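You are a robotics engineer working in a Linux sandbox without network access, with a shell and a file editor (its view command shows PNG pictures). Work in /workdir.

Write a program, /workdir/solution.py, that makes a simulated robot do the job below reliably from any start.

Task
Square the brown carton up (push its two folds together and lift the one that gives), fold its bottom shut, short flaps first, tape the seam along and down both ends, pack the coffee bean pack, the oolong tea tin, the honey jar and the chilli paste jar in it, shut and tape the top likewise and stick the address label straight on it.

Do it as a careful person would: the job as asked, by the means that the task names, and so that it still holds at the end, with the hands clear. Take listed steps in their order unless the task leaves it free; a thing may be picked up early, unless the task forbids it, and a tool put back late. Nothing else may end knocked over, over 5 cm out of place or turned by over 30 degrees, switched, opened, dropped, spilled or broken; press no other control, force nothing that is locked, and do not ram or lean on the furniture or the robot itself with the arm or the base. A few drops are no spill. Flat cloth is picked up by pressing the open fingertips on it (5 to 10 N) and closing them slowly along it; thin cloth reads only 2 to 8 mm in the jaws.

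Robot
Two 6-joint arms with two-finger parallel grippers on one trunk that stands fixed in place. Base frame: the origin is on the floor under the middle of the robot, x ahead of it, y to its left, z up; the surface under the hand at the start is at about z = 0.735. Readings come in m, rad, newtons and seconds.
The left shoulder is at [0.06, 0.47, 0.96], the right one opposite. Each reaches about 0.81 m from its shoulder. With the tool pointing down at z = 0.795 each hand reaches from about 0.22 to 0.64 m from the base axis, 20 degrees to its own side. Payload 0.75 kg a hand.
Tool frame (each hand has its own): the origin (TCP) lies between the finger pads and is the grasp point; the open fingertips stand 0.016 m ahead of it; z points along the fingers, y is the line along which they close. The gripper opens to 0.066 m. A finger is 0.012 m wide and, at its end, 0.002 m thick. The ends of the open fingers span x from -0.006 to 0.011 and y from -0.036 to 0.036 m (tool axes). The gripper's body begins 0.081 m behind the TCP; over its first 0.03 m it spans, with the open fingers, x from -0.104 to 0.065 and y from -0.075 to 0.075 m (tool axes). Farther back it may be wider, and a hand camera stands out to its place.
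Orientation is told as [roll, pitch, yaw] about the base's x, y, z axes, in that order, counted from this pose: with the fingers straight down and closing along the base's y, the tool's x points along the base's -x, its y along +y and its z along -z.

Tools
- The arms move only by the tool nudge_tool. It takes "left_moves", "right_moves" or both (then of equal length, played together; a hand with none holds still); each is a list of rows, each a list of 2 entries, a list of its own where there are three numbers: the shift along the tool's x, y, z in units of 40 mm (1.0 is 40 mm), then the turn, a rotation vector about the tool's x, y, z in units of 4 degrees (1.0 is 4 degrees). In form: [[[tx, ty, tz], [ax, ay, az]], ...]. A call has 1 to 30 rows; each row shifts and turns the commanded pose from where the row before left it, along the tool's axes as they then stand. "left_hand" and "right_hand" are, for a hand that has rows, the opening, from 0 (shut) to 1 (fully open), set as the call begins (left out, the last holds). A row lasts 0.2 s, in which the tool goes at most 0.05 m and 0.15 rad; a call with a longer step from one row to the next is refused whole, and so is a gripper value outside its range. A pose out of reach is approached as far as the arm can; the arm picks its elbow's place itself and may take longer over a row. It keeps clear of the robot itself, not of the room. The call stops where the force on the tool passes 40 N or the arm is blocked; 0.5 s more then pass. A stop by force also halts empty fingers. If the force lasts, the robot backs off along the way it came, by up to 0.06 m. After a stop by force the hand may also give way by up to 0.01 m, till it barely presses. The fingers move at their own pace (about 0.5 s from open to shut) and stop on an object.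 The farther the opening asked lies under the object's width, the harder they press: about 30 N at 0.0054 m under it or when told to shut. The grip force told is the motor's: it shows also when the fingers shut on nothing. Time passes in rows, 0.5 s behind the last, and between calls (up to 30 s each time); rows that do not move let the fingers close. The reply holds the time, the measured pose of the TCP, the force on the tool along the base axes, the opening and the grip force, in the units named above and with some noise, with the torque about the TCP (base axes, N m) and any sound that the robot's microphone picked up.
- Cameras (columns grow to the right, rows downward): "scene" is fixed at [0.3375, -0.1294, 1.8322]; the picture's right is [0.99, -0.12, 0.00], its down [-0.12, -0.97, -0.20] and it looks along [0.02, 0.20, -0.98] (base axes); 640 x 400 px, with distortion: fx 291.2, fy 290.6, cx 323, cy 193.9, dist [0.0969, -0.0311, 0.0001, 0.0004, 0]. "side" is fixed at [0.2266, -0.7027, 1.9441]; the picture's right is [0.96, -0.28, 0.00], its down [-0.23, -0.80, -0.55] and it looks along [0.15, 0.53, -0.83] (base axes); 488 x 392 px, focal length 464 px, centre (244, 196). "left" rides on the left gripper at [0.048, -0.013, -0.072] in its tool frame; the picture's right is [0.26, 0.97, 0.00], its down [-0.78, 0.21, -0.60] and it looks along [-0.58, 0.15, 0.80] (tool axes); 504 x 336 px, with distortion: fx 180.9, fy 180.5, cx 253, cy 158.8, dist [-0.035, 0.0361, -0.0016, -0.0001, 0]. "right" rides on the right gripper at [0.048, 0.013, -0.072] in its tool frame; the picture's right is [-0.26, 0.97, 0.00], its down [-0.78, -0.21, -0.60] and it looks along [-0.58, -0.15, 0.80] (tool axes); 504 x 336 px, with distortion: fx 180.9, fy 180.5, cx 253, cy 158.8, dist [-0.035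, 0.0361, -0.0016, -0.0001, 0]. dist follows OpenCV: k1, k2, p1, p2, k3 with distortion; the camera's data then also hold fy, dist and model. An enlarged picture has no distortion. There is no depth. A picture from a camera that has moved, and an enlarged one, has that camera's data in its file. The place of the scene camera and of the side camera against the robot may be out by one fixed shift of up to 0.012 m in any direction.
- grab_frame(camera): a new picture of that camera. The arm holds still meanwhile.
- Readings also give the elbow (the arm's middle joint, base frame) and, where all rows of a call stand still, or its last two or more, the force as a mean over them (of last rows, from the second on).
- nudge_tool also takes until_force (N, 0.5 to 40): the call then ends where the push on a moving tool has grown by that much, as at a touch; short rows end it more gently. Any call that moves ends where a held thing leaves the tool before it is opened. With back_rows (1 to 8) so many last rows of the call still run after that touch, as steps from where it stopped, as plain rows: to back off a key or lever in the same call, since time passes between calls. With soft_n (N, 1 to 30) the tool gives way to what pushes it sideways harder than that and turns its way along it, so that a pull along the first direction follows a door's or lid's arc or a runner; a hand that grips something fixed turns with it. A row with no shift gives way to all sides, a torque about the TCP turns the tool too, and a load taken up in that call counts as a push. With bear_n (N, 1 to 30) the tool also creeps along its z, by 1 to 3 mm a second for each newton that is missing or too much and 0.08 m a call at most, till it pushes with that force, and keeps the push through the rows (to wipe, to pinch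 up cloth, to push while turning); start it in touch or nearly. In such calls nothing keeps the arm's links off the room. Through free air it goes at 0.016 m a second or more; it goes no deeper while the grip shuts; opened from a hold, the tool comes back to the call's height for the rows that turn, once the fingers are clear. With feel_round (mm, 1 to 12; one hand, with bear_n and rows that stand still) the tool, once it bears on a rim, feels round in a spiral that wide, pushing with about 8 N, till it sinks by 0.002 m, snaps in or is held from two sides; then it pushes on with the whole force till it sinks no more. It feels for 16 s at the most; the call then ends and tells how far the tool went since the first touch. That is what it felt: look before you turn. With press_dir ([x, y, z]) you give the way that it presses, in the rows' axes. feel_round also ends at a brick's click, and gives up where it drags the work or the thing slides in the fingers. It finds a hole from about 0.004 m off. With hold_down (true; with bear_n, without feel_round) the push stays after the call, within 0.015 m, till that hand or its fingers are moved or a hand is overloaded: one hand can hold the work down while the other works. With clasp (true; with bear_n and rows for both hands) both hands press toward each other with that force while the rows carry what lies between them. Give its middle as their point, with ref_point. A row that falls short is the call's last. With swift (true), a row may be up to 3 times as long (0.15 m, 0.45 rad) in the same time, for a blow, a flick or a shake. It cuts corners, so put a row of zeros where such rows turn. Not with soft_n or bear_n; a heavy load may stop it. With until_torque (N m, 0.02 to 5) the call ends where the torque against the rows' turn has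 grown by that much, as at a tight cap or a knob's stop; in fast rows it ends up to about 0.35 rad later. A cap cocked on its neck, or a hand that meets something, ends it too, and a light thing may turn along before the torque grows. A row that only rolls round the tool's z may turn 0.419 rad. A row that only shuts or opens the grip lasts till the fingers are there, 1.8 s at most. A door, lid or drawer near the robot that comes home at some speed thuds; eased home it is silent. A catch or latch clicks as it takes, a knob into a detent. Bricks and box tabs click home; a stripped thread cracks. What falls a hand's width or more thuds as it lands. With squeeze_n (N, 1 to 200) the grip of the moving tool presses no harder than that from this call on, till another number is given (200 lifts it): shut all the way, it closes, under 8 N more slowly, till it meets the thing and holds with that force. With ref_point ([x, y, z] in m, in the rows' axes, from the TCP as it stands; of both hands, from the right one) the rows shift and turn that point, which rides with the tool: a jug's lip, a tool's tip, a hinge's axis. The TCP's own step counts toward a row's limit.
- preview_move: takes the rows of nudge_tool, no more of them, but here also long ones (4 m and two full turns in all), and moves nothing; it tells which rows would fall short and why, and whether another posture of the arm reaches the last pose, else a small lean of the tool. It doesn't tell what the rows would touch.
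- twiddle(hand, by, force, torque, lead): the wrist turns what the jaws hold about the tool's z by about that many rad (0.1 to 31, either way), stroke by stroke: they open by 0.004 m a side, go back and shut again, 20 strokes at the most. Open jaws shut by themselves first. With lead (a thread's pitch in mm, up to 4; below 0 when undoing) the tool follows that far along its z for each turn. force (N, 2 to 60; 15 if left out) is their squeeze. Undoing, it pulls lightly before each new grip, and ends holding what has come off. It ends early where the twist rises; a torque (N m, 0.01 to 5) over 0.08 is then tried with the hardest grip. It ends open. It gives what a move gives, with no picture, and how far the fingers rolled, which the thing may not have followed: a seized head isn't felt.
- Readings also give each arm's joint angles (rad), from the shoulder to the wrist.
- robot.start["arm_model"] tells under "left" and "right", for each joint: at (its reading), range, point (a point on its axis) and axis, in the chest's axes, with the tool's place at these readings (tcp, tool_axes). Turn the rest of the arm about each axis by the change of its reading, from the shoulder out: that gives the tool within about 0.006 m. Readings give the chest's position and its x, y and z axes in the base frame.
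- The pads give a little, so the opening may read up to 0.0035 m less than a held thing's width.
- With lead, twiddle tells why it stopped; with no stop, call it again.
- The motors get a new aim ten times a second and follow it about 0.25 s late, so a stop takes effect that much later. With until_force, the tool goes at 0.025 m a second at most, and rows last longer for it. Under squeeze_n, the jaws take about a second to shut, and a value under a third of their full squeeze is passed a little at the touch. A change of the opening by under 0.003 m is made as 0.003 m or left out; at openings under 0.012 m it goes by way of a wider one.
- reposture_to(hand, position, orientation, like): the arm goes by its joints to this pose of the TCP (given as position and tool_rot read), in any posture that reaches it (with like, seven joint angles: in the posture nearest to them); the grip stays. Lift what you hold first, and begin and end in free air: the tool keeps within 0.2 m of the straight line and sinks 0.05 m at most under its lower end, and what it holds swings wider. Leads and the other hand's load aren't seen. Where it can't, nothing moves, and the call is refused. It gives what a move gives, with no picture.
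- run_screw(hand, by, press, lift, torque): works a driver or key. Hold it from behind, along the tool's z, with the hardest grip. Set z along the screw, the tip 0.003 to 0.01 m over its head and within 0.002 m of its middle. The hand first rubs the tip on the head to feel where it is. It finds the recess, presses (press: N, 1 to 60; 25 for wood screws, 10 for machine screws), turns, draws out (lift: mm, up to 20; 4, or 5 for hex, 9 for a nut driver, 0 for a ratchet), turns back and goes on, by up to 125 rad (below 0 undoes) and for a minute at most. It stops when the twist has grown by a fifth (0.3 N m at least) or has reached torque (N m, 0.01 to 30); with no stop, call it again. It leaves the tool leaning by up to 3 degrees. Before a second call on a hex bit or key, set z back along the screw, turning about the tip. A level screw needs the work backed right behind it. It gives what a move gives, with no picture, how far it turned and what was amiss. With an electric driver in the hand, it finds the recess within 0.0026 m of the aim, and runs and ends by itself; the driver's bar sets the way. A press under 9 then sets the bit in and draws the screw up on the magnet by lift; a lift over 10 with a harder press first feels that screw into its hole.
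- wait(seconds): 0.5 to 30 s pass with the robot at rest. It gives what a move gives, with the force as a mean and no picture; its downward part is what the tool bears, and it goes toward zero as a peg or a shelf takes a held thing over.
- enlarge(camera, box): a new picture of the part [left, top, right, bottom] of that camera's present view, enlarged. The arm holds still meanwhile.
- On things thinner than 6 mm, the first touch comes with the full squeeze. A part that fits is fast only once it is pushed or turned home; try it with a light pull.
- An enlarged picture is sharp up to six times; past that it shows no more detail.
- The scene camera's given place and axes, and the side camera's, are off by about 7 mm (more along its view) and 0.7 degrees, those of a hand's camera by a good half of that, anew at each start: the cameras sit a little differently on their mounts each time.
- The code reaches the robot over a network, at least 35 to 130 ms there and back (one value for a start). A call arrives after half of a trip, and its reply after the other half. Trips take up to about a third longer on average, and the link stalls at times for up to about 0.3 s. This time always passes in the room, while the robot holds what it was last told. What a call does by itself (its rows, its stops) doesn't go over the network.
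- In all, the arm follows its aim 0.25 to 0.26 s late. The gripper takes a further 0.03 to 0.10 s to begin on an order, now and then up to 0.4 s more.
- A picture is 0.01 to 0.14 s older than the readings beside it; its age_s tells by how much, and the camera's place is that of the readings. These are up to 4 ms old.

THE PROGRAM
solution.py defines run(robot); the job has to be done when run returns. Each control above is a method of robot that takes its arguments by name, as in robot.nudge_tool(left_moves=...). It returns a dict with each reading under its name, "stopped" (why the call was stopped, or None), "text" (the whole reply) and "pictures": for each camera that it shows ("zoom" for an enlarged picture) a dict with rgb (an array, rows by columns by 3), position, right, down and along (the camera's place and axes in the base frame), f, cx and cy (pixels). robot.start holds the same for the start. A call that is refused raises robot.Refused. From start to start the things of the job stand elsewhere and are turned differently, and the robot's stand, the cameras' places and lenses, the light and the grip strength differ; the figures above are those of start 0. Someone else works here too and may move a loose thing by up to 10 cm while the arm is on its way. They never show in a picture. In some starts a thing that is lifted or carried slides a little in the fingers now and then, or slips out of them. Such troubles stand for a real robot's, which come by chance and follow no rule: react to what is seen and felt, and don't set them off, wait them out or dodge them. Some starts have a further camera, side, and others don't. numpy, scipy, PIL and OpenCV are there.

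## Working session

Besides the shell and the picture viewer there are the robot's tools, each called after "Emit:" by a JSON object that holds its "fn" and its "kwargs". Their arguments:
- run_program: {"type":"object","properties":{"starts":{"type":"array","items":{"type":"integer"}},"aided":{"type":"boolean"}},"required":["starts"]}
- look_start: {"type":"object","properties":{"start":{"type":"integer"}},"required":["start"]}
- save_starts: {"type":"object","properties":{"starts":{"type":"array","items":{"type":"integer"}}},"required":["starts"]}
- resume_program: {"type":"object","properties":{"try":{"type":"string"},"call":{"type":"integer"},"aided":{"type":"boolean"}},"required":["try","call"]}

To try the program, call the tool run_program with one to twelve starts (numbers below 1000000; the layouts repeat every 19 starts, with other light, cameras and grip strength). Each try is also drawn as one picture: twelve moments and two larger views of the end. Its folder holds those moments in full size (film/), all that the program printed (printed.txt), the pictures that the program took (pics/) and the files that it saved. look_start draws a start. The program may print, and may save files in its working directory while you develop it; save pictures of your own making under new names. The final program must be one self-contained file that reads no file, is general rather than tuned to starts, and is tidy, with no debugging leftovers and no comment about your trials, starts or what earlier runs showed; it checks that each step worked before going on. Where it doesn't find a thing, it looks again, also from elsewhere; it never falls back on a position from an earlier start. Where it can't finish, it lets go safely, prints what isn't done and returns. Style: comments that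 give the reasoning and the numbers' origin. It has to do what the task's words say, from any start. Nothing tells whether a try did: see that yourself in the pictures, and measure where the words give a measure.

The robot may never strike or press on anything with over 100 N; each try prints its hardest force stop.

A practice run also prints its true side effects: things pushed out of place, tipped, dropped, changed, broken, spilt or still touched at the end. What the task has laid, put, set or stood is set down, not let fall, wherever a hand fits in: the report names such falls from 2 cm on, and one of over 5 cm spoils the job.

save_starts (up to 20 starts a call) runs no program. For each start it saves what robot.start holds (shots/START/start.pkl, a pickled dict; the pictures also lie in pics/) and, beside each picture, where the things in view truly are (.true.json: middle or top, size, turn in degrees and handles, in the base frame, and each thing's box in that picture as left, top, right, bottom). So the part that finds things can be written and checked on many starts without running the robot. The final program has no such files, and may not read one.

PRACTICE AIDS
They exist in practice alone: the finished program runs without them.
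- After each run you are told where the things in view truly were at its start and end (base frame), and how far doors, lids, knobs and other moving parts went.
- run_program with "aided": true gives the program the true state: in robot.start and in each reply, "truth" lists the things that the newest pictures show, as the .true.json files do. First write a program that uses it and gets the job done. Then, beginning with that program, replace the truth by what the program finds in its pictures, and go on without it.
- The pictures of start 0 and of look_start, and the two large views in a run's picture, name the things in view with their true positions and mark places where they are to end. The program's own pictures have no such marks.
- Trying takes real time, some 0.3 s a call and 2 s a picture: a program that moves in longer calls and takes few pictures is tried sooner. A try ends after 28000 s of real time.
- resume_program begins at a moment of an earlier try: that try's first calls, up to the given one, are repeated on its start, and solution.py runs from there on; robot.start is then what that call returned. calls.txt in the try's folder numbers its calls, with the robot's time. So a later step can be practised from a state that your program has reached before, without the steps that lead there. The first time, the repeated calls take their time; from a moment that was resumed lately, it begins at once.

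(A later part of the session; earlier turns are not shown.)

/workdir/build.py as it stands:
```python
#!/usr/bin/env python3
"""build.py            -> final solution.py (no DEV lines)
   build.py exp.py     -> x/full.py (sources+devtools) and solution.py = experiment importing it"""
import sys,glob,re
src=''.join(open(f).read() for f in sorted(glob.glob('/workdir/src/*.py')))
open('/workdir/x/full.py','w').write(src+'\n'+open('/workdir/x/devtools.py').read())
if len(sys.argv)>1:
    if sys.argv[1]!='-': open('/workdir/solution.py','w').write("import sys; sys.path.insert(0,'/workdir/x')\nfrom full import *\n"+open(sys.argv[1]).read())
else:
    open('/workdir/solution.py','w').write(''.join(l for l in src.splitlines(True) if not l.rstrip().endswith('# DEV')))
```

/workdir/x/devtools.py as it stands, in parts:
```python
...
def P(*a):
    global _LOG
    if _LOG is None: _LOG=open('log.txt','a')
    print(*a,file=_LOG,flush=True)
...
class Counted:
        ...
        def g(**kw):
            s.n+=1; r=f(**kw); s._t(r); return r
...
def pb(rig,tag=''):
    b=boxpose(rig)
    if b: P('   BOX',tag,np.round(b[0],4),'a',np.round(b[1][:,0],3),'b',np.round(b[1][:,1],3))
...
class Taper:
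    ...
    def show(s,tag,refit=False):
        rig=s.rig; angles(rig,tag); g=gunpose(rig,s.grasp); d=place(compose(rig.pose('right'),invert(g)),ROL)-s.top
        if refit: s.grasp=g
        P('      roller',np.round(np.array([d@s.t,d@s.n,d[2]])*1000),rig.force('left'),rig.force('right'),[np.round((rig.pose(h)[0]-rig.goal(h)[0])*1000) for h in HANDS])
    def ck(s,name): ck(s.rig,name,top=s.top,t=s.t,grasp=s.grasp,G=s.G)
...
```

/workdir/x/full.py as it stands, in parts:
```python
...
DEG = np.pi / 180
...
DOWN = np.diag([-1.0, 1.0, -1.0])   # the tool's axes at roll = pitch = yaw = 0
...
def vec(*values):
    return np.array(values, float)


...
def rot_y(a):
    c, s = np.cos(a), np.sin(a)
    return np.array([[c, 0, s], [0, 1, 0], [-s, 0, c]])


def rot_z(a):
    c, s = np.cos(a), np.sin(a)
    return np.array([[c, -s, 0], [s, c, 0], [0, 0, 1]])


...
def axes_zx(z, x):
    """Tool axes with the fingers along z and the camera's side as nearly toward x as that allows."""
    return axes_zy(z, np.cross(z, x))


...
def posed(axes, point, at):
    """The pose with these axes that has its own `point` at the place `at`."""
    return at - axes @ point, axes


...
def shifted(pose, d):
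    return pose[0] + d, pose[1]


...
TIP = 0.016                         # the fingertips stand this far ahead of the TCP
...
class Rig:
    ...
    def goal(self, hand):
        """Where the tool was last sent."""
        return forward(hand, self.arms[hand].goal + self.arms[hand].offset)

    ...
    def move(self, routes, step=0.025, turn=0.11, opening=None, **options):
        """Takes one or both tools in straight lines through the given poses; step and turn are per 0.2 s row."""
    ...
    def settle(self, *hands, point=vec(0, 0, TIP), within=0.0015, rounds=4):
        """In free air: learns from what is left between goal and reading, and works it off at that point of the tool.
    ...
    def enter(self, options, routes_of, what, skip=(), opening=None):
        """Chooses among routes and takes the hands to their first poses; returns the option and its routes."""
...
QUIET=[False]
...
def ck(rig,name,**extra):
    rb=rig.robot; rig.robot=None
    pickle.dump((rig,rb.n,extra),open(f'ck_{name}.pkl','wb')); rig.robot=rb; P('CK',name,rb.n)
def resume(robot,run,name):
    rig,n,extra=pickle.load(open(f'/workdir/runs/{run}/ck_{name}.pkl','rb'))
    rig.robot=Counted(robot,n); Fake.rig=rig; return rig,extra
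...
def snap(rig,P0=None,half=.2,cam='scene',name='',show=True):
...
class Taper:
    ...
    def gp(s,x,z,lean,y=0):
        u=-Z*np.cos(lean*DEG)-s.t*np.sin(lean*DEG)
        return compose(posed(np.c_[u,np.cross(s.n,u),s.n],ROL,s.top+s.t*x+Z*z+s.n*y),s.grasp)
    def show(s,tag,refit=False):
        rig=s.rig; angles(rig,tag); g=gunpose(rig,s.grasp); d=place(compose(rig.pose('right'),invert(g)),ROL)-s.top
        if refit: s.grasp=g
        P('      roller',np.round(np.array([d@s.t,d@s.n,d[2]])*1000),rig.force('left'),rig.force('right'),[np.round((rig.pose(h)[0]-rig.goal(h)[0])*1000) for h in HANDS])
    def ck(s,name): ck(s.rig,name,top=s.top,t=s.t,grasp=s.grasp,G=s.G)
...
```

View /workdir/v/m.png

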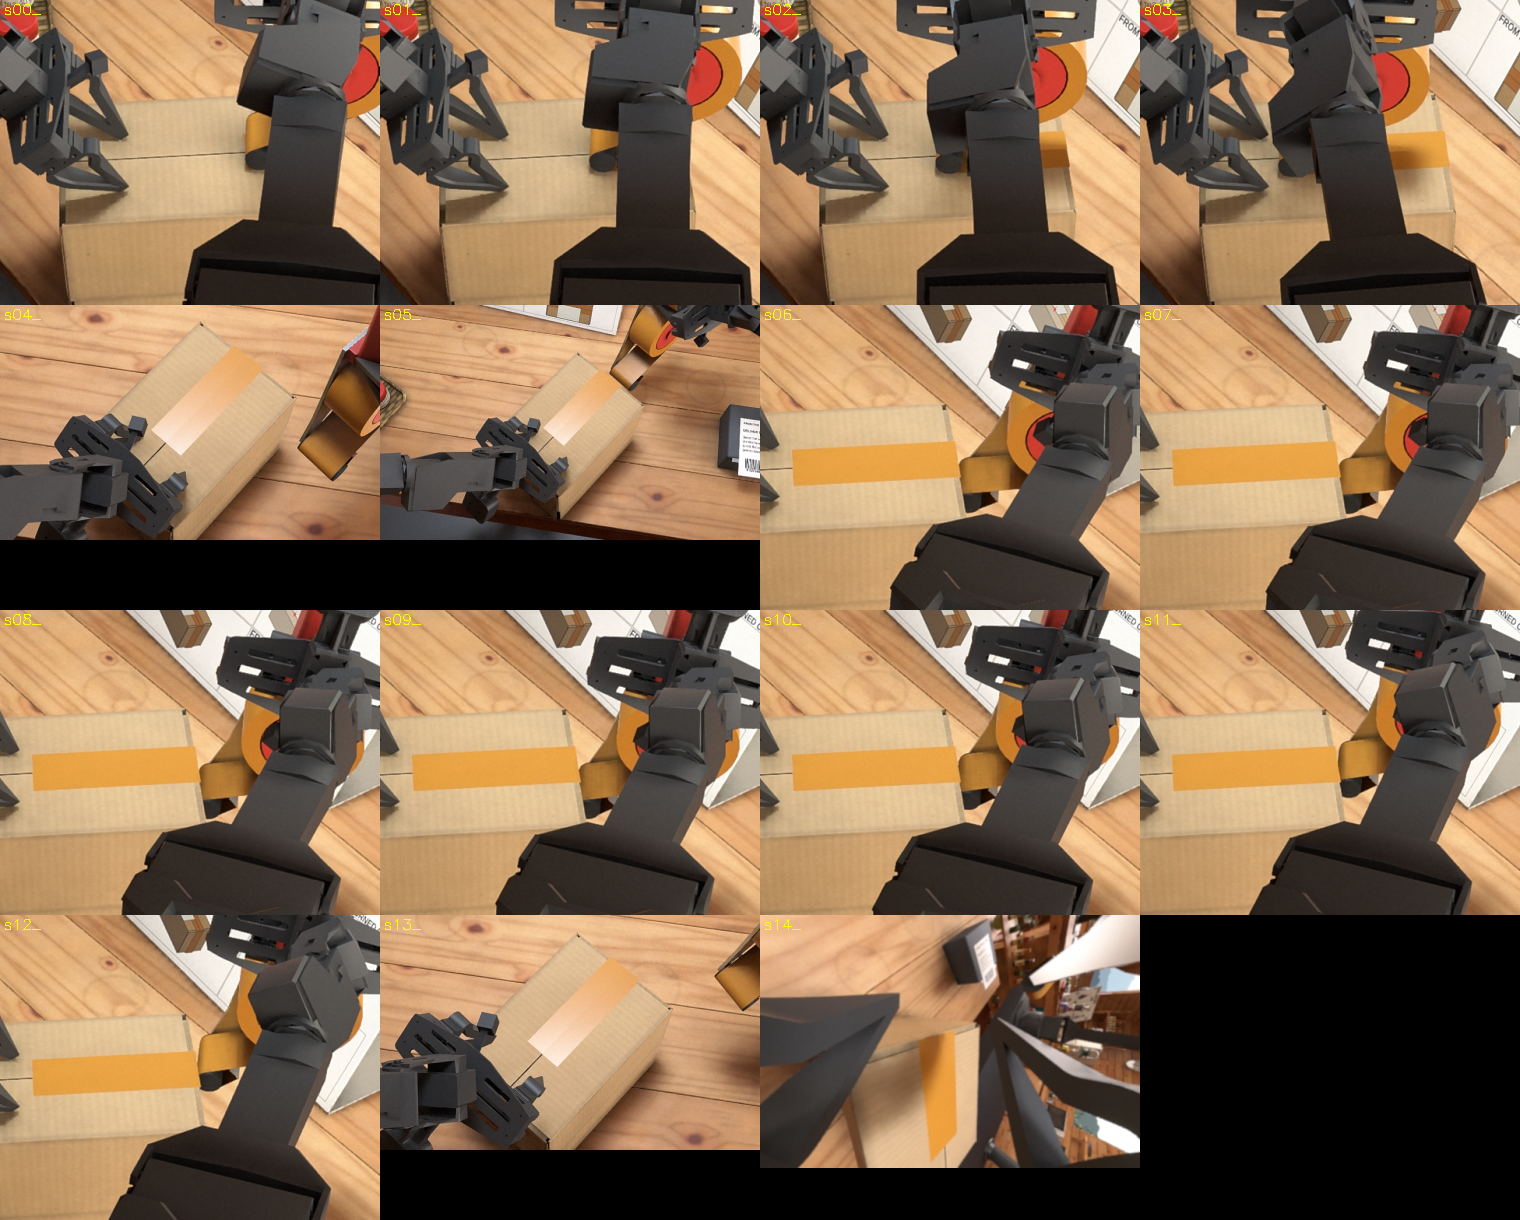

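```bash
cd /workdir && cp e1.py x/e_tape3.py
cat > e1.py <<'EOF'
import full
def run(robot):
    rig,ex=resume(robot,'067_start7','wall'); QUIET[0]=True; k=Taper(rig,ex); gp=k.gp; top=k.top; t=k.t; r=.012; e=.1135+r
    rig.move({'left':shifted(rig.goal('left'),-Z*.015)},step=.005)
    def heard(): return 'heard' in rig.reading['text']
    for lam,z in ((-15,-.035),(-45,-.035)):
        rig.move({'right':gp(-e-.008,z,lam)},step=.008,turn=.06); rig.settle('right',rounds=2); snap(rig,top-t*.1,.14,'side',show=False); k.show('wall',True)
        for d in (.02,.035,.045,.055,.065):
            rig.move({'right':gp(-e+d,z,lam,d*.1)},step=.004); h=heard(); snap(rig,top-t*.1,.14,'side',show=False); k.show(f'wall {d}')
            if h: break
        rig.move({'right':gp(-e+d,z+.03,lam,d*.1)},step=.004); snap(rig,top-t*.1,.14,'side',show=False); k.show('up')
        rig.move({'right':gp(-e-.03,z+.03,lam)},step=.008); snap(rig,top-t*.1,.14,'side',show=False); k.show('off',True)
        if h: break
EOF
./build.py e1.py && ./dry 7 && grep CHOICE /tmp/dry/log.txt
```

```text
dry ok, rows 102
```

Emit:
{"fn": "resume_program", "kwargs": {"try": "067_start7", "call": 190, "aided": true}}

```text
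start 7: the program ran to its end; ended at 309 s after 36 calls; force stops 0; side effects: pc carton back bottom is still touched; pc carton front bottom is still touched; pc gun is still touched; picture: runs/068_start7/film.png
truly, at the start (base frame, m): brown carton middle [0.361, 0.13, 0.737], turned -91.0 degrees; coffee bean pack middle [0.369, 0.528, 0.779], turned -28.0 degrees; brown carton inside top [0.316, 0.131, 0.813], turned -91.0 degrees; oolong tea tin middle [0.449, 0.486, 0.776], turned -28.0 degrees; honey jar middle [0.327, 0.449, 0.771], turned -28.0 degrees; chilli paste jar middle [0.406, 0.406, 0.765], turned -28.0 degrees; address label middle [0.394, -0.356, 0.81], turned -90.0 degrees; label feeder middle [0.42, -0.356, 0.772], turned -90.0 degrees; red tape gun middle [0.419, -0.195, 0.764], turned 4.0 degrees; flat produce tray middle [0.388, 0.467, 0.742], turned -28.0 degrees; brown carton left bottom flap middle [0.276, 0.166, 0.743], turned to 0.0 degrees (shut 90.0, open 0.0); brown carton left wall middle [0.361, 0.165, 0.743], turned to 2.0 degrees (shut 90.0, open 0.0); brown carton front bottom flap middle [0.272, 0.131, 0.737], turned to 0.0 degrees (shut 90.0, open 0.0)
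truly, at the end (base frame, m): brown carton middle [0.31, -0.067, 0.861], turned -33.0 degrees; coffee bean pack middle [0.369, 0.528, 0.779], turned -28.0 degrees; brown carton inside top [0.352, -0.003, 0.906], turned -33.0 degrees; oolong tea tin middle [0.449, 0.486, 0.776], turned -28.0 degrees; honey jar middle [0.327, 0.449, 0.771], turned -28.0 degrees; chilli paste jar middle [0.406, 0.406, 0.765], turned -28.0 degrees; address label middle [0.394, -0.356, 0.81], turned -90.0 degrees; brown carton left bottom flap middle [0.29, 0.038, 0.908], turned to 90.0 degrees (shut 90.0, open 0.0); brown carton front bottom flap middle [0.331, -0.035, 0.912], turned to 90.2 degrees (shut 90.0, open 0.0); red tape gun middle [0.605, -0.15, 0.969], turned 119.0 degrees; brown carton left wall middle [0.258, 0.059, 0.861], turned to 89.7 degrees (shut 90.0, open 0.0); brown carton back bottom flap middle [0.373, 0.03, 0.912], turned to 90.3 degrees (shut 90.0, open 0.0); brown carton back wall middle [0.394, 0.062, 0.861], turned to 90.3 degrees (shut 90.0, open 0.0); brown carton right bottom flap middle [0.414, -0.043, 0.908], turned to 90.0 degrees (shut 90.0, open 0.0); brown carton left top flap middle [0.258, 0.059, 0.777], turned to -0.0 degrees (shut 90.0, open 0.0); brown carton front top flap middle [0.31, -0.066, 0.773], turned to 2.0 degrees (shut 90.0, open 0.0)
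truly, parts that move: brown carton left bottom flap turns from 90 (shut) to 0 (open) degrees: 0 at the start, 0 to 90 on the way, 90 at the end; brown carton left wall turns from 90 (shut) to 0 (open) degrees: 2 at the start, 2 to 89.8 on the way, 89.7 at the end; brown carton front bottom flap turns from 90 (shut) to 0 (open) degrees: 0 at the start, 0 to 90.3 on the way, 90.2 at the end; brown carton back bottom flap turns from 90 (shut) to 0 (open) degrees: 87.4 at the start, 87.4 to 90.3 on the way, 90.3 at the end; brown carton back wall turns from 90 (shut) to 0 (open) degrees: 90.2 at the start, 90.2 to 90.3 on the way, 90.3 at the end; brown carton right bottom flap turns from 90 (shut) to 0 (open) degrees: 89.5 at the start, 89.5 to 90 on the way, 90 at the end; brown carton left top flap turns from 90 (shut) to 0 (open) degrees: -0 at the start, -0 to -0 on the way, -0 at the end; brown carton front top flap turns from 90 (shut) to 0 (open) degrees: -0.1 at the start, -0.5 to 2.1 on the way, 2 at the end
```

```bash
cd /workdir && G='ANG|roller|!!|GUN|CK' C=150 ./L 5 300 | sed 's/bbf=.*rbf=90//; s/res \[.*//'
```

```text
/workdir/runs/068_start7
   ANG wall  [([0.3212, -0.0658, 0.861], -32.4, 90), ([0.5487, -0.1164, 1.004], 138.6, 90)]
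   GUN phi 22.3 at [-0.0774 -0.026  -0.0035] wobble [ 1.9 -0.1] 
      roller [-133.    2.  -33.] [-6.   4.4 25.9] [ 0.2 -0.4 -5.4] [array([-1., -8., 24.]), array([-0., -0.,  0.])]
   ANG wall 0.02  [([0.3212, -0.0658, 0.861], -32.4, 90), ([0.5337, -0.1095, 1.005], 128.6, 91)]
   GUN phi 24.0 at [-0.0781 -0.026  -0.0034] wobble [0.1 3.2] 
      roller [-127.   -0.  -39.] [-5.6  4.2 25.2] [ 8.4  1.2 -4.6] [array([-1., -8., 24.]), array([ 6., -6.,  2.])]
   ANG wall 0.035  [([0.3212, -0.0658, 0.861], -32.4, 90), ([0.5246, -0.1056, 1.007], 107.6, 93)]
   GUN phi 26.2 at [-0.079  -0.026  -0.0036] wobble [-2.7  5.4] 
      roller [-127.   -3.  -42.] [-5.3  4.5 24. ] [ 8.7  0.1 -4.2] [array([-1., -8., 24.]), array([ 8., -8.,  5.])]
   ANG wall 0.045  [([0.3212, -0.0658, 0.861], -32.4, 90), ([0.5176, -0.1017, 1.006], 84.6, 95)]
   GUN phi 27.8 at [-0.0796 -0.026  -0.0039] wobble [-6.4  6.7] 
      roller [-128.   -9.  -47.] [-5.2  3.  25.2] [ 8.5  1.  -3.8] [array([-1., -8., 24.]), array([ 8., -7.,  3.])]
   ANG wall 0.055  [([0.3212, -0.0658, 0.861], -32.4, 90), ([0.5115, -0.0988, 1.008], 59.6, 96)]
   GUN phi 28.4 at [-0.0799 -0.026  -0.0038] wobble [-8.6  8.5] 
      roller [-128.  -10.  -47.] [-6.   4.4 24.4] [ 9.7 -2.  -4.3] [array([-1., -8., 24.]), array([10., -8.,  5.])]
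   ANG wall 0.065  [([0.3212, -0.0658, 0.861], -32.4, 90), ([0.5065, -0.0978, 1.007], 39.6, 96)]
   GUN phi 28.5 at [-0.0802 -0.026  -0.0042] wobble [-8.6 10.6] 
      roller [-128.   -8.  -50.] [-5.6  2.9 25.1] [10.2  0.4 -3.7] [array([-1., -8., 24.]), array([ 12., -10.,   4.])]
   ANG up  [([0.3212, -0.0658, 0.861], -32.4, 90), ([0.5045, -0.0958, 1.034], 26.6, 95)]
   GUN phi 28.3 at [-0.08  -0.026 -0.004] wobble [-8.2 12.5] 
      roller [-128.   -5.  -24.] [-4.9  2.6 24.5] [ 5.2 -2.3 -7.1] [array([-1., -8., 24.]), array([ 9., -7.,  0.])]
   ANG off  [([0.3212, -0.0658, 0.861], -32.4, 90), ([0.5708, -0.1241, 1.031], 93.6, 100)]
   GUN phi 33.5 at [-0.0842 -0.026  -0.0066] wobble [-2.8  4.1] 
      roller [-168.  -32.  -11.] [-4.8  2.7 23.4] [-3.8 -1.7 -4.3] [array([-1., -8., 24.]), array([-1.,  0.,  5.])]
   ANG wall  [([0.3212, -0.0658, 0.861], -32.4, 90), ([0.59, -0.1429, 0.942], 143.6, 83)]
   GUN phi 33.5 at [-0.0849 -0.026  -0.0071] wobble [3.3 2.4] 
      roller [-133.    5.  -36.] [-4.6  3.1 22.4] [ 1.5 -0.3 -3. ] [array([-1., -8., 24.]), array([-1., -0., -0.])]
   ANG wall 0.02  [([0.3212, -0.0658, 0.861], -32.4, 90), ([0.579, -0.1401, 0.942], 140.6, 83)]
   GUN phi 35.5 at [-0.0843 -0.026  -0.0068] wobble [-4.8 -0.8] 
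      roller [-128.   -7.  -46.] [-5.5  4.2 24.6] [ 9.8 -2.2 -4.6] [array([-1., -8., 24.]), array([ 11., -10.,  -1.])]
   ANG wall 0.035  [([0.3212, -0.0658, 0.861], -32.4, 90), ([0.5719, -0.1311, 0.94], 123.6, 89)]
   GUN phi 46.4 at [-0.0852 -0.026  -0.0075] wobble [-12.2  -3. ] 
      roller [-129.  -44.  -55.] [-5.1  4.3 24.5] [11.4 -0.5 -5.5] [array([-1., -8., 24.]), array([ 12., -13.,  -1.])]
   ANG wall 0.045  [([0.3212, -0.0658, 0.861], -32.4, 90), ([0.5689, -0.1312, 0.941], 120.6, 90)]
   GUN phi 46.9 at [-0.086  -0.026  -0.0075] wobble [-11.5  -1.5] 
      roller [-128.  -43.  -57.] [-5.1  4.5 24.3] [12.5 -3.5 -4.5] [array([-1., -8., 24.]), array([ 16., -18.,   1.])]
   ANG wall 0.055  [([0.3212, -0.0658, 0.861], -32.4, 90), ([0.5659, -0.1302, 0.941], 115.6, 93)]
   GUN phi 49.0 at [-0.0851 -0.026  -0.0073] wobble [-11.2   0.1] 
      roller [-129.  -46.  -60.] [-6.1  5.4 24. ] [13.8 -5.  -4.1] [array([-1., -8., 24.]), array([ 19., -21.,   1.])]
   ANG wall 0.065  [([0.3212, -0.0658, 0.861], -32.4, 90), ([0.5629, -0.1292, 0.941], 113.6, 95)]
   GUN phi 49.9 at [-0.0857 -0.026  -0.0075] wobble [-11.9  -0.9] 
      roller [-128.  -50.  -59.] [-6.1  4.8 24.6] [15.7 -6.2 -4.7] [array([-1., -8., 24.]), array([ 24., -26.,   2.])]
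   ANG up  [([0.3212, -0.0658, 0.861], -32.4, 90), ([0.5628, -0.1272, 0.965], 113.6, 96)]
   GUN phi 50.2 at [-0.0853 -0.026  -0.0072] wobble [-11.8   1.2] 
      roller [-129.  -48.  -40.] [-5.6  4.7 24.5] [10.9 -6.1 -8.2] [array([-1., -8., 24.]), array([ 22., -23.,  -4.])]
   ANG off  [([0.3212, -0.0658, 0.861], -32.4, 90), ([0.617, -0.1457, 0.969], 119.6, 93)]
   GUN phi 50.0 at [-0.087  -0.026  -0.0096] wobble [-3.5  3.8] 
      roller [-167.  -51.  -16.] [-4.3  2.4 21.9] [-6.7 -2.8 -5.3] [array([-1., -8., 24.]), array([ 0.,  0., -0.])]
```

View /workdir/v/m.png

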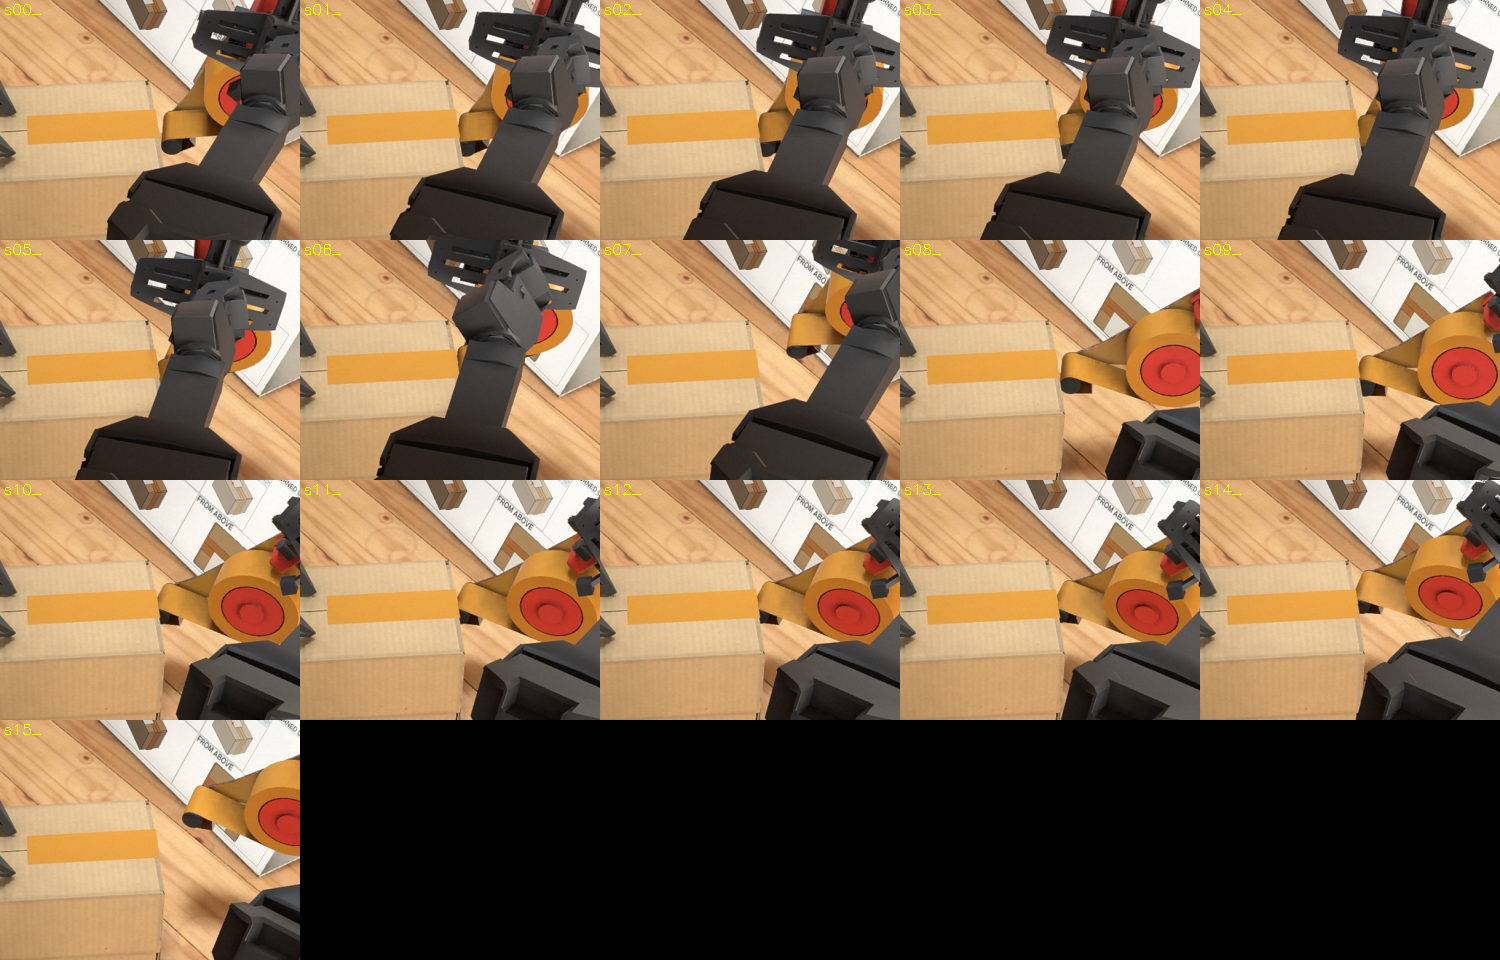

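```bash
cd /workdir
cat > e1.py <<'EOF'
import full
def run(robot):
    rig,ex=resume(robot,'067_start7','top'); QUIET[0]=True; k=Taper(rig,ex); gp=k.gp; top=k.top; t=k.t; n=k.n; r=.012; e=.1135+r; T=vec(0,0,TIP)
    def heard(): return 'heard' in rig.reading['text']
    rig.move({'left':shifted(rig.goal('left'),Z*.06)},step=.01)
    def hold(o):
        d=-rot_z(o[0]*DEG)@(-n); H=posed(axes_zx(d*np.cos(o[1]*DEG)-Z*np.sin(o[1]*DEG),-Z),T,top-t*.03-n*.05)
        return {'left':[shifted(H,Z*.06),H]}
    o,R=rig.enter([(a,el) for a in (0,15,30) for el in (45,55)],hold,'hold',skip=('carton',),opening=0); rig.settle('left')
    rig.move({'left':shifted(R['left'][1],-Z*.025)},step=.008)
    for lam in (70,55,40,25):
        rig.move({'right':[gp(.058,r+.02,lam)]},step=.015,turn=.08); rig.settle('right',rounds=2); snap(rig,top,.2,show=False); k.show(f'lam {lam}',True)
        rig.move({'right':gp(.058,r-.018-lam*.0003,lam)},step=.005); h=heard(); snap(rig,top+t*.05,.14,'side',show=False); k.show('pressed')
        if h: break
        rig.move({'right':[gp(.058,r+.02,lam)]})
    k.ck('on')
    rig.move({'right':[gp(.10,r-.025,max(lam,40))]},step=.005,turn=.05); snap(rig,top+t*.08,.14,'side',show=False); k.show('.1')
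    for a in (20,45,70,90):
        c=t*np.sin(a*DEG)+Z*np.cos(a*DEG); d=r-.025
        rig.move({'right':[gp(.1135+d*np.sin(a*DEG)+.002,d*np.cos(a*DEG)-.0,50)]},step=.005,turn=.05); snap(rig,top+t*.08,.14,'side',show=False); k.show(f'corner {a}')
EOF
python3 - <<'EOF'
s=open('/workdir/e1.py').read()
i=s.index("    for a in (20,45,70,90):")
s=s[:i]+"""    for x,z in ((.125,-.005),(.135,-.02),(.115,-.025),(.10,-.025),(.10,-.045)):
        rig.move({'right':[gp(x,z,55)]},step=.005,turn=.05); snap(rig,top+t*.08,.14,'side',show=False); k.show(f'corner {x} {z}')
    rig.move({'right':[gp(.16,-.04,55),gp(.16,.05,55)]},step=.008); snap(rig,top+t*.08,.14,'side',show=False); k.show('off')
"""
open('/workdir/e1.py','w').write(s)
EOF
./build.py e1.py && ./dry 7 && grep CHOICE /tmp/dry/log.txt
```

```text
dry ok, rows 200
   CHOICE hold 1.0 (0, 45)
```

Emit:
{"fn": "resume_program", "kwargs": {"try": "067_start7", "call": 183, "aided": true}}

```text
start 7: the program ran to its end; ended at 301 s after 25 calls; force stops 0; side effects: pc carton back bottom is still touched; pc gun is still touched; picture: runs/069_start7/film.png
truly, at the start (base frame, m): brown carton middle [0.361, 0.13, 0.737], turned -91.0 degrees; coffee bean pack middle [0.369, 0.528, 0.779], turned -28.0 degrees; brown carton inside top [0.316, 0.131, 0.813], turned -91.0 degrees; oolong tea tin middle [0.449, 0.486, 0.776], turned -28.0 degrees; honey jar middle [0.327, 0.449, 0.771], turned -28.0 degrees; chilli paste jar middle [0.406, 0.406, 0.765], turned -28.0 degrees; address label middle [0.394, -0.356, 0.81], turned -90.0 degrees; label feeder middle [0.42, -0.356, 0.772], turned -90.0 degrees; red tape gun middle [0.419, -0.195, 0.764], turned 4.0 degrees; flat produce tray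 middle [0.388, 0.467, 0.742], turned -28.0 degrees; brown carton left bottom flap middle [0.276, 0.166, 0.743], turned to 0.0 degrees (shut 90.0, open 0.0); brown carton left wall middle [0.361, 0.165, 0.743], turned to 2.0 degrees (shut 90.0, open 0.0); brown carton front bottom flap middle [0.272, 0.131, 0.737], turned to 0.0 degrees (shut 90.0, open 0.0)
truly, at the end (base frame, m): brown carton middle [0.309, -0.062, 0.861], turned -33.0 degrees; coffee bean pack middle [0.369, 0.528, 0.779], turned -28.0 degrees; brown carton inside top [0.351, 0.002, 0.906], turned -33.0 degrees; oolong tea tin middle [0.449, 0.486, 0.776], turned -28.0 degrees; honey jar middle [0.327, 0.449, 0.771], turned -28.0 degrees; chilli paste jar middle [0.406, 0.406, 0.765], turned -28.0 degrees; address label middle [0.394, -0.356, 0.81], turned -90.0 degrees; brown carton back bottom flap middle [0.372, 0.035, 0.912], turned to 90.3 degrees (shut 90.0, open 0.0); brown carton right bottom flap middle [0.413, -0.038, 0.908], turned to 90.0 degrees (shut 90.0, open 0.0); red tape gun middle [0.147, 0.14, 1.077], turned -24.0 degrees; brown carton back wall middle [0.393, 0.067, 0.861], turned to 90.2 degrees (shut 90.0, open 0.0); brown carton front bottom flap middle [0.33, -0.03, 0.912], turned to 90.3 degrees (shut 90.0, open 0.0); brown carton right wall middle [0.445, -0.059, 0.861], turned to 89.8 degrees (shut 90.0, open 0.0); brown carton left bottom flap middle [0.289, 0.043, 0.908], turned to 90.0 degrees (shut 90.0, open 0.0); brown carton left wall middle [0.258, 0.064, 0.861], turned to 89.8 degrees (shut 90.0, open 0.0); brown carton right top flap middle [0.445, -0.059, 0.777], turned to 0.2 degrees (shut 90.0, open 0.0)
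truly, parts that move: brown carton left bottom flap turns from 90 (shut) to 0 (open) degrees: 0 at the start, 0 to 90 on the way, 90 at the end; brown carton left wall turns from 90 (shut) to 0 (open) degrees: 2 at the start, 2 to 89.8 on the way, 89.8 at the end; brown carton front bottom flap turns from 90 (shut) to 0 (open) degrees: 0 at the start, 0 to 90.3 on the way, 90.3 at the end; brown carton back bottom flap turns from 90 (shut) to 0 (open) degrees: 87.4 at the start, 87.4 to 90.3 on the way, 90.3 at the end; brown carton back wall turns from 90 (shut) to 0 (open) degrees: 90.2 at the start, 90.2 to 90.2 on the way, 90.2 at the end; brown carton right bottom flap turns from 90 (shut) to 0 (open) degrees: 89.5 at the start, 89.5 to 90 on the way, 90 at the end; brown carton left top flap turns from 90 (shut) to 0 (open) degrees: -0 at the start, -0 to -0 on the way, -0 at the end; brown carton front top flap turns from 90 (shut) to 0 (open) degrees: -0.1 at the start, -0.5 to -0.1 on the way, -0.5 at the end
```

```bash
cd /workdir && G='ANG|roller|!!|GUN|CK' C=150 ./L 5 300 | sed 's/bbf=.*\[(/[(/; s/res \[.*//'
```

```text
/workdir/runs/069_start7
   ANG lam 70 [([0.3201, -0.0608, 0.861], -32.4, 90), ([0.2145, 0.0931, 1.041], -34.4, 94)]
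   GUN phi 23.5 at [-0.0761 -0.026  -0.0063] wobble [9.  2.6] 
      roller [63. 23. 26.] [ 0.8 -0.6 21.5] [-1.3  6.6 -5.4] [array([ 3., -7., 29.]), array([-1.,  0., -5.])]
   !! ['heard: rip']
   ANG pressed [([0.3201, -0.0608, 0.861], -32.4, 90), ([0.2165, 0.0972, 1.001], -30.4, 103)]
   GUN phi 24.3 at [-0.0756 -0.026  -0.0064] wobble [1.4 8.6] 
      roller [46.  9.  9.] [ 1.1 -0.6 20.8] [ 0.  -2.8  3.5] [array([ 3., -6., 29.]), array([-0.,  1.,  7.])]
CK on 194
   ANG .1 [([0.3201, -0.0608, 0.861], -32.4, 90), ([0.1842, 0.1198, 1.008], -28.4, 105)]
   GUN phi 25.8 at [-0.0755 -0.026  -0.0066] wobble [-0.1  7.5] 
      roller [89.  0.  9.] [ 0.5 -1.4 20.5] [ 1.6 -5.4 -0.2] [array([ 3., -6., 29.]), array([2., 1., 2.])]
   ANG corner 0.125 -0.005 [([0.3201, -0.0608, 0.861], -32.4, 90), ([0.1903, 0.1179, 1.041], -24.4
   GUN phi 29.1 at [-0.0754 -0.026  -0.0071] wobble [1.4 6.4] 
      roller [113.  -9.   9.] [-0.2 -0.1 20.7] [-1.4  0.6 -2.8] [array([ 3., -6., 29.]), array([2., 0., 3.])]
   ANG corner 0.135 -0.02 [([0.3201, -0.0608, 0.861], -32.4, 90), ([0.1802, 0.1238, 1.017], -22.4,
   GUN phi 30.1 at [-0.0759 -0.026  -0.0076] wobble [3.6 5.4] 
      roller [132.  -9. -20.] [ 0.7  0.4 20.6] [ 1.7 -5.6 -3.3] [array([ 3., -6., 29.]), array([-0.,  0., -4.])]
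   ANG corner 0.115 -0.025 [([0.3201, -0.0608, 0.861], -32.4, 90), ([0.1893, 0.1179, 1.007], -20.4
   GUN phi 30.1 at [-0.0759 -0.026  -0.0071] wobble [5.5 3.3] 
      roller [129. -11. -36.] [ 0.6  0.4 19.5] [-4.3  7.3 -4.8] [array([ 3., -6., 29.]), array([-8.,  3., -6.])]
   ANG corner 0.1 -0.025 [([0.3201, -0.0608, 0.861], -32.4, 90), ([0.1993, 0.109, 1.003], -20.4, 1
   GUN phi 27.6 at [-0.0764 -0.026  -0.0075] wobble [ 7.4 -2.4] 
      roller [129.  -7. -47.] [-0.3 -1.  19.9] [-4.4  7.9 -5.2] [array([ 3., -6., 29.]), array([-9.,  3., -5.])]
   !! ['heard: snap']
   ANG corner 0.1 -0.045 [([0.3201, -0.0608, 0.861], -32.4, 90), ([0.2004, 0.107, 0.985], -21.4, 1
   GUN phi 26.4 at [-0.0764 -0.026  -0.0076] wobble [ 7.3 -3.7] 
      roller [130.  -4. -66.] [ 0.5 -0.3 21.4] [-3.5  2.3 -2.1] [array([ 3., -6., 29.]), array([-7.,  1., -2.])]
   ANG off [([0.3201, -0.0608, 0.861], -32.4, 90), ([0.156, 0.1395, 1.077], -23.4, 106)]
   GUN phi 25.8 at [-0.0764 -0.026  -0.0081] wobble [10.2 -2.3] 
      roller [180.  -0.  28.] [ 0.3 -0.6 20.5] [-0.5  1.1 -6. ] [array([ 3., -6., 29.]), array([-2.,  2., -7.])]
```

View /workdir/v/m.png

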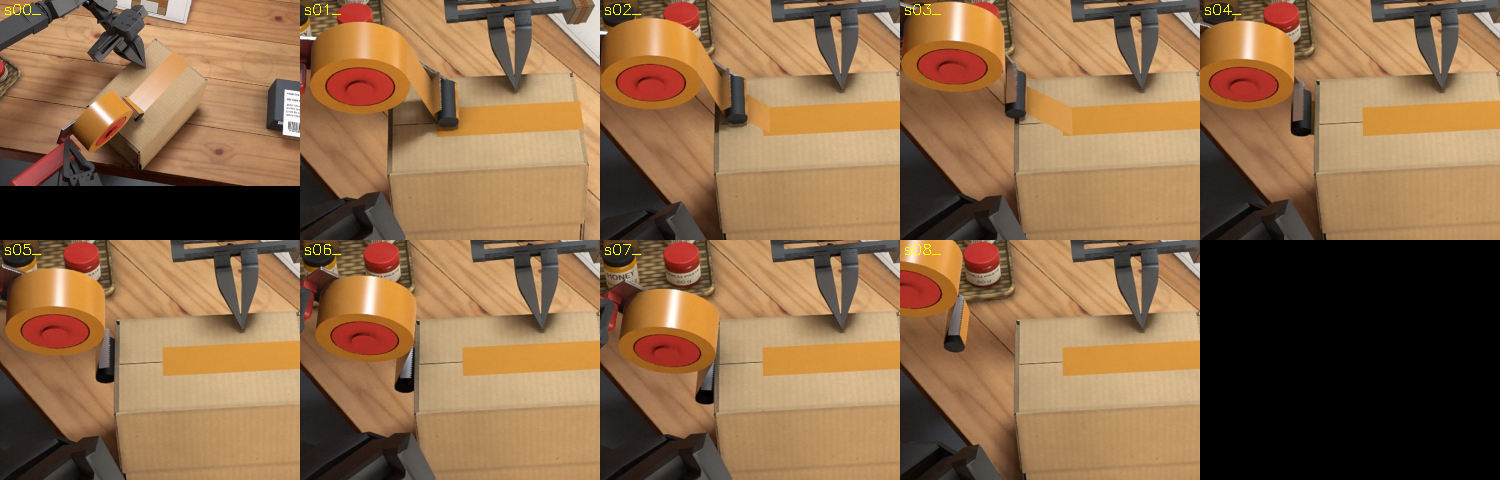

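```bash
cd /workdir
python3 - <<'EOF'
s=open('/workdir/x/devtools.py').read()
s=s.replace("""        if refit: s.grasp=g
""","""        if refit: z=g[1][:,2]; s.grasp=(g[0],rot_y(-np.arctan2(z[0],-z[2]))@(DOWN if g[1][0,0]<0 else rot_z(np.pi)@DOWN))
        s.d=np.array([d@s.t,d@s.n,d[2]])
""")
open('/workdir/x/devtools.py','w').write(s)
EOF
cat > e1.py <<'EOF'
import full
def run(robot):
    rig,ex=resume(robot,'065_start7','over'); QUIET[0]=True; k=Taper(rig,ex); gp=k.gp; top=k.top; t=k.t; n=k.n; r=.012; e=.1135+r; T=vec(0,0,TIP)
    def heard(): return 'heard' in rig.reading['text']
    rig.move({'left':shifted(rig.goal('left'),-Z*.012)},step=.005); snap(rig,top,.2,show=False); pb(rig); k.show('start',True); P(k.grasp)
    lam=-45; z=-.022
    rig.move({'right':[gp(-e-.01,.03,-20),gp(-e-.02,z,lam)]},step=.012,turn=.08); rig.settle('right',rounds=2); snap(rig,top-t*.1,.14,'side',show=False); k.show('wall',True)
    rig.move({'right':gp(-e-.005,z,lam)},step=.005); rig.settle('right',rounds=2); snap(rig,top-t*.1,.14,show=False); k.show('near'); k.ck('wall'); y=0; dz=0
    for d in (.004,.012,.02,.028,.036,.044,.052,.06):
        if not os.environ.get('DRY'): y-=.6*k.d[1]; dz-=.6*(k.d[2]-z)
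        rig.move({'right':gp(-e+d,z+dz,lam,y)},step=.004); h=heard(); snap(rig,top-t*.1,.14,'side',show=False); k.show(f'wall {d}')
        if h or abs(k.d[1])>.02: break
    for zz in (-.02,.02):
        rig.move({'right':gp(-e+d,z+dz+zz,lam,y)},step=.004); snap(rig,top-t*.1,.14,'side',show=False); k.show('up')
    rig.move({'right':gp(-e-.03,z,lam)},step=.008); snap(rig,top-t*.1,.14,'side',show=False); k.show('off',True)
EOF
./build.py e1.py && ./dry 7 && grep CHOICE /tmp/dry/log.txt
```

```text
dry ok, rows 77
```

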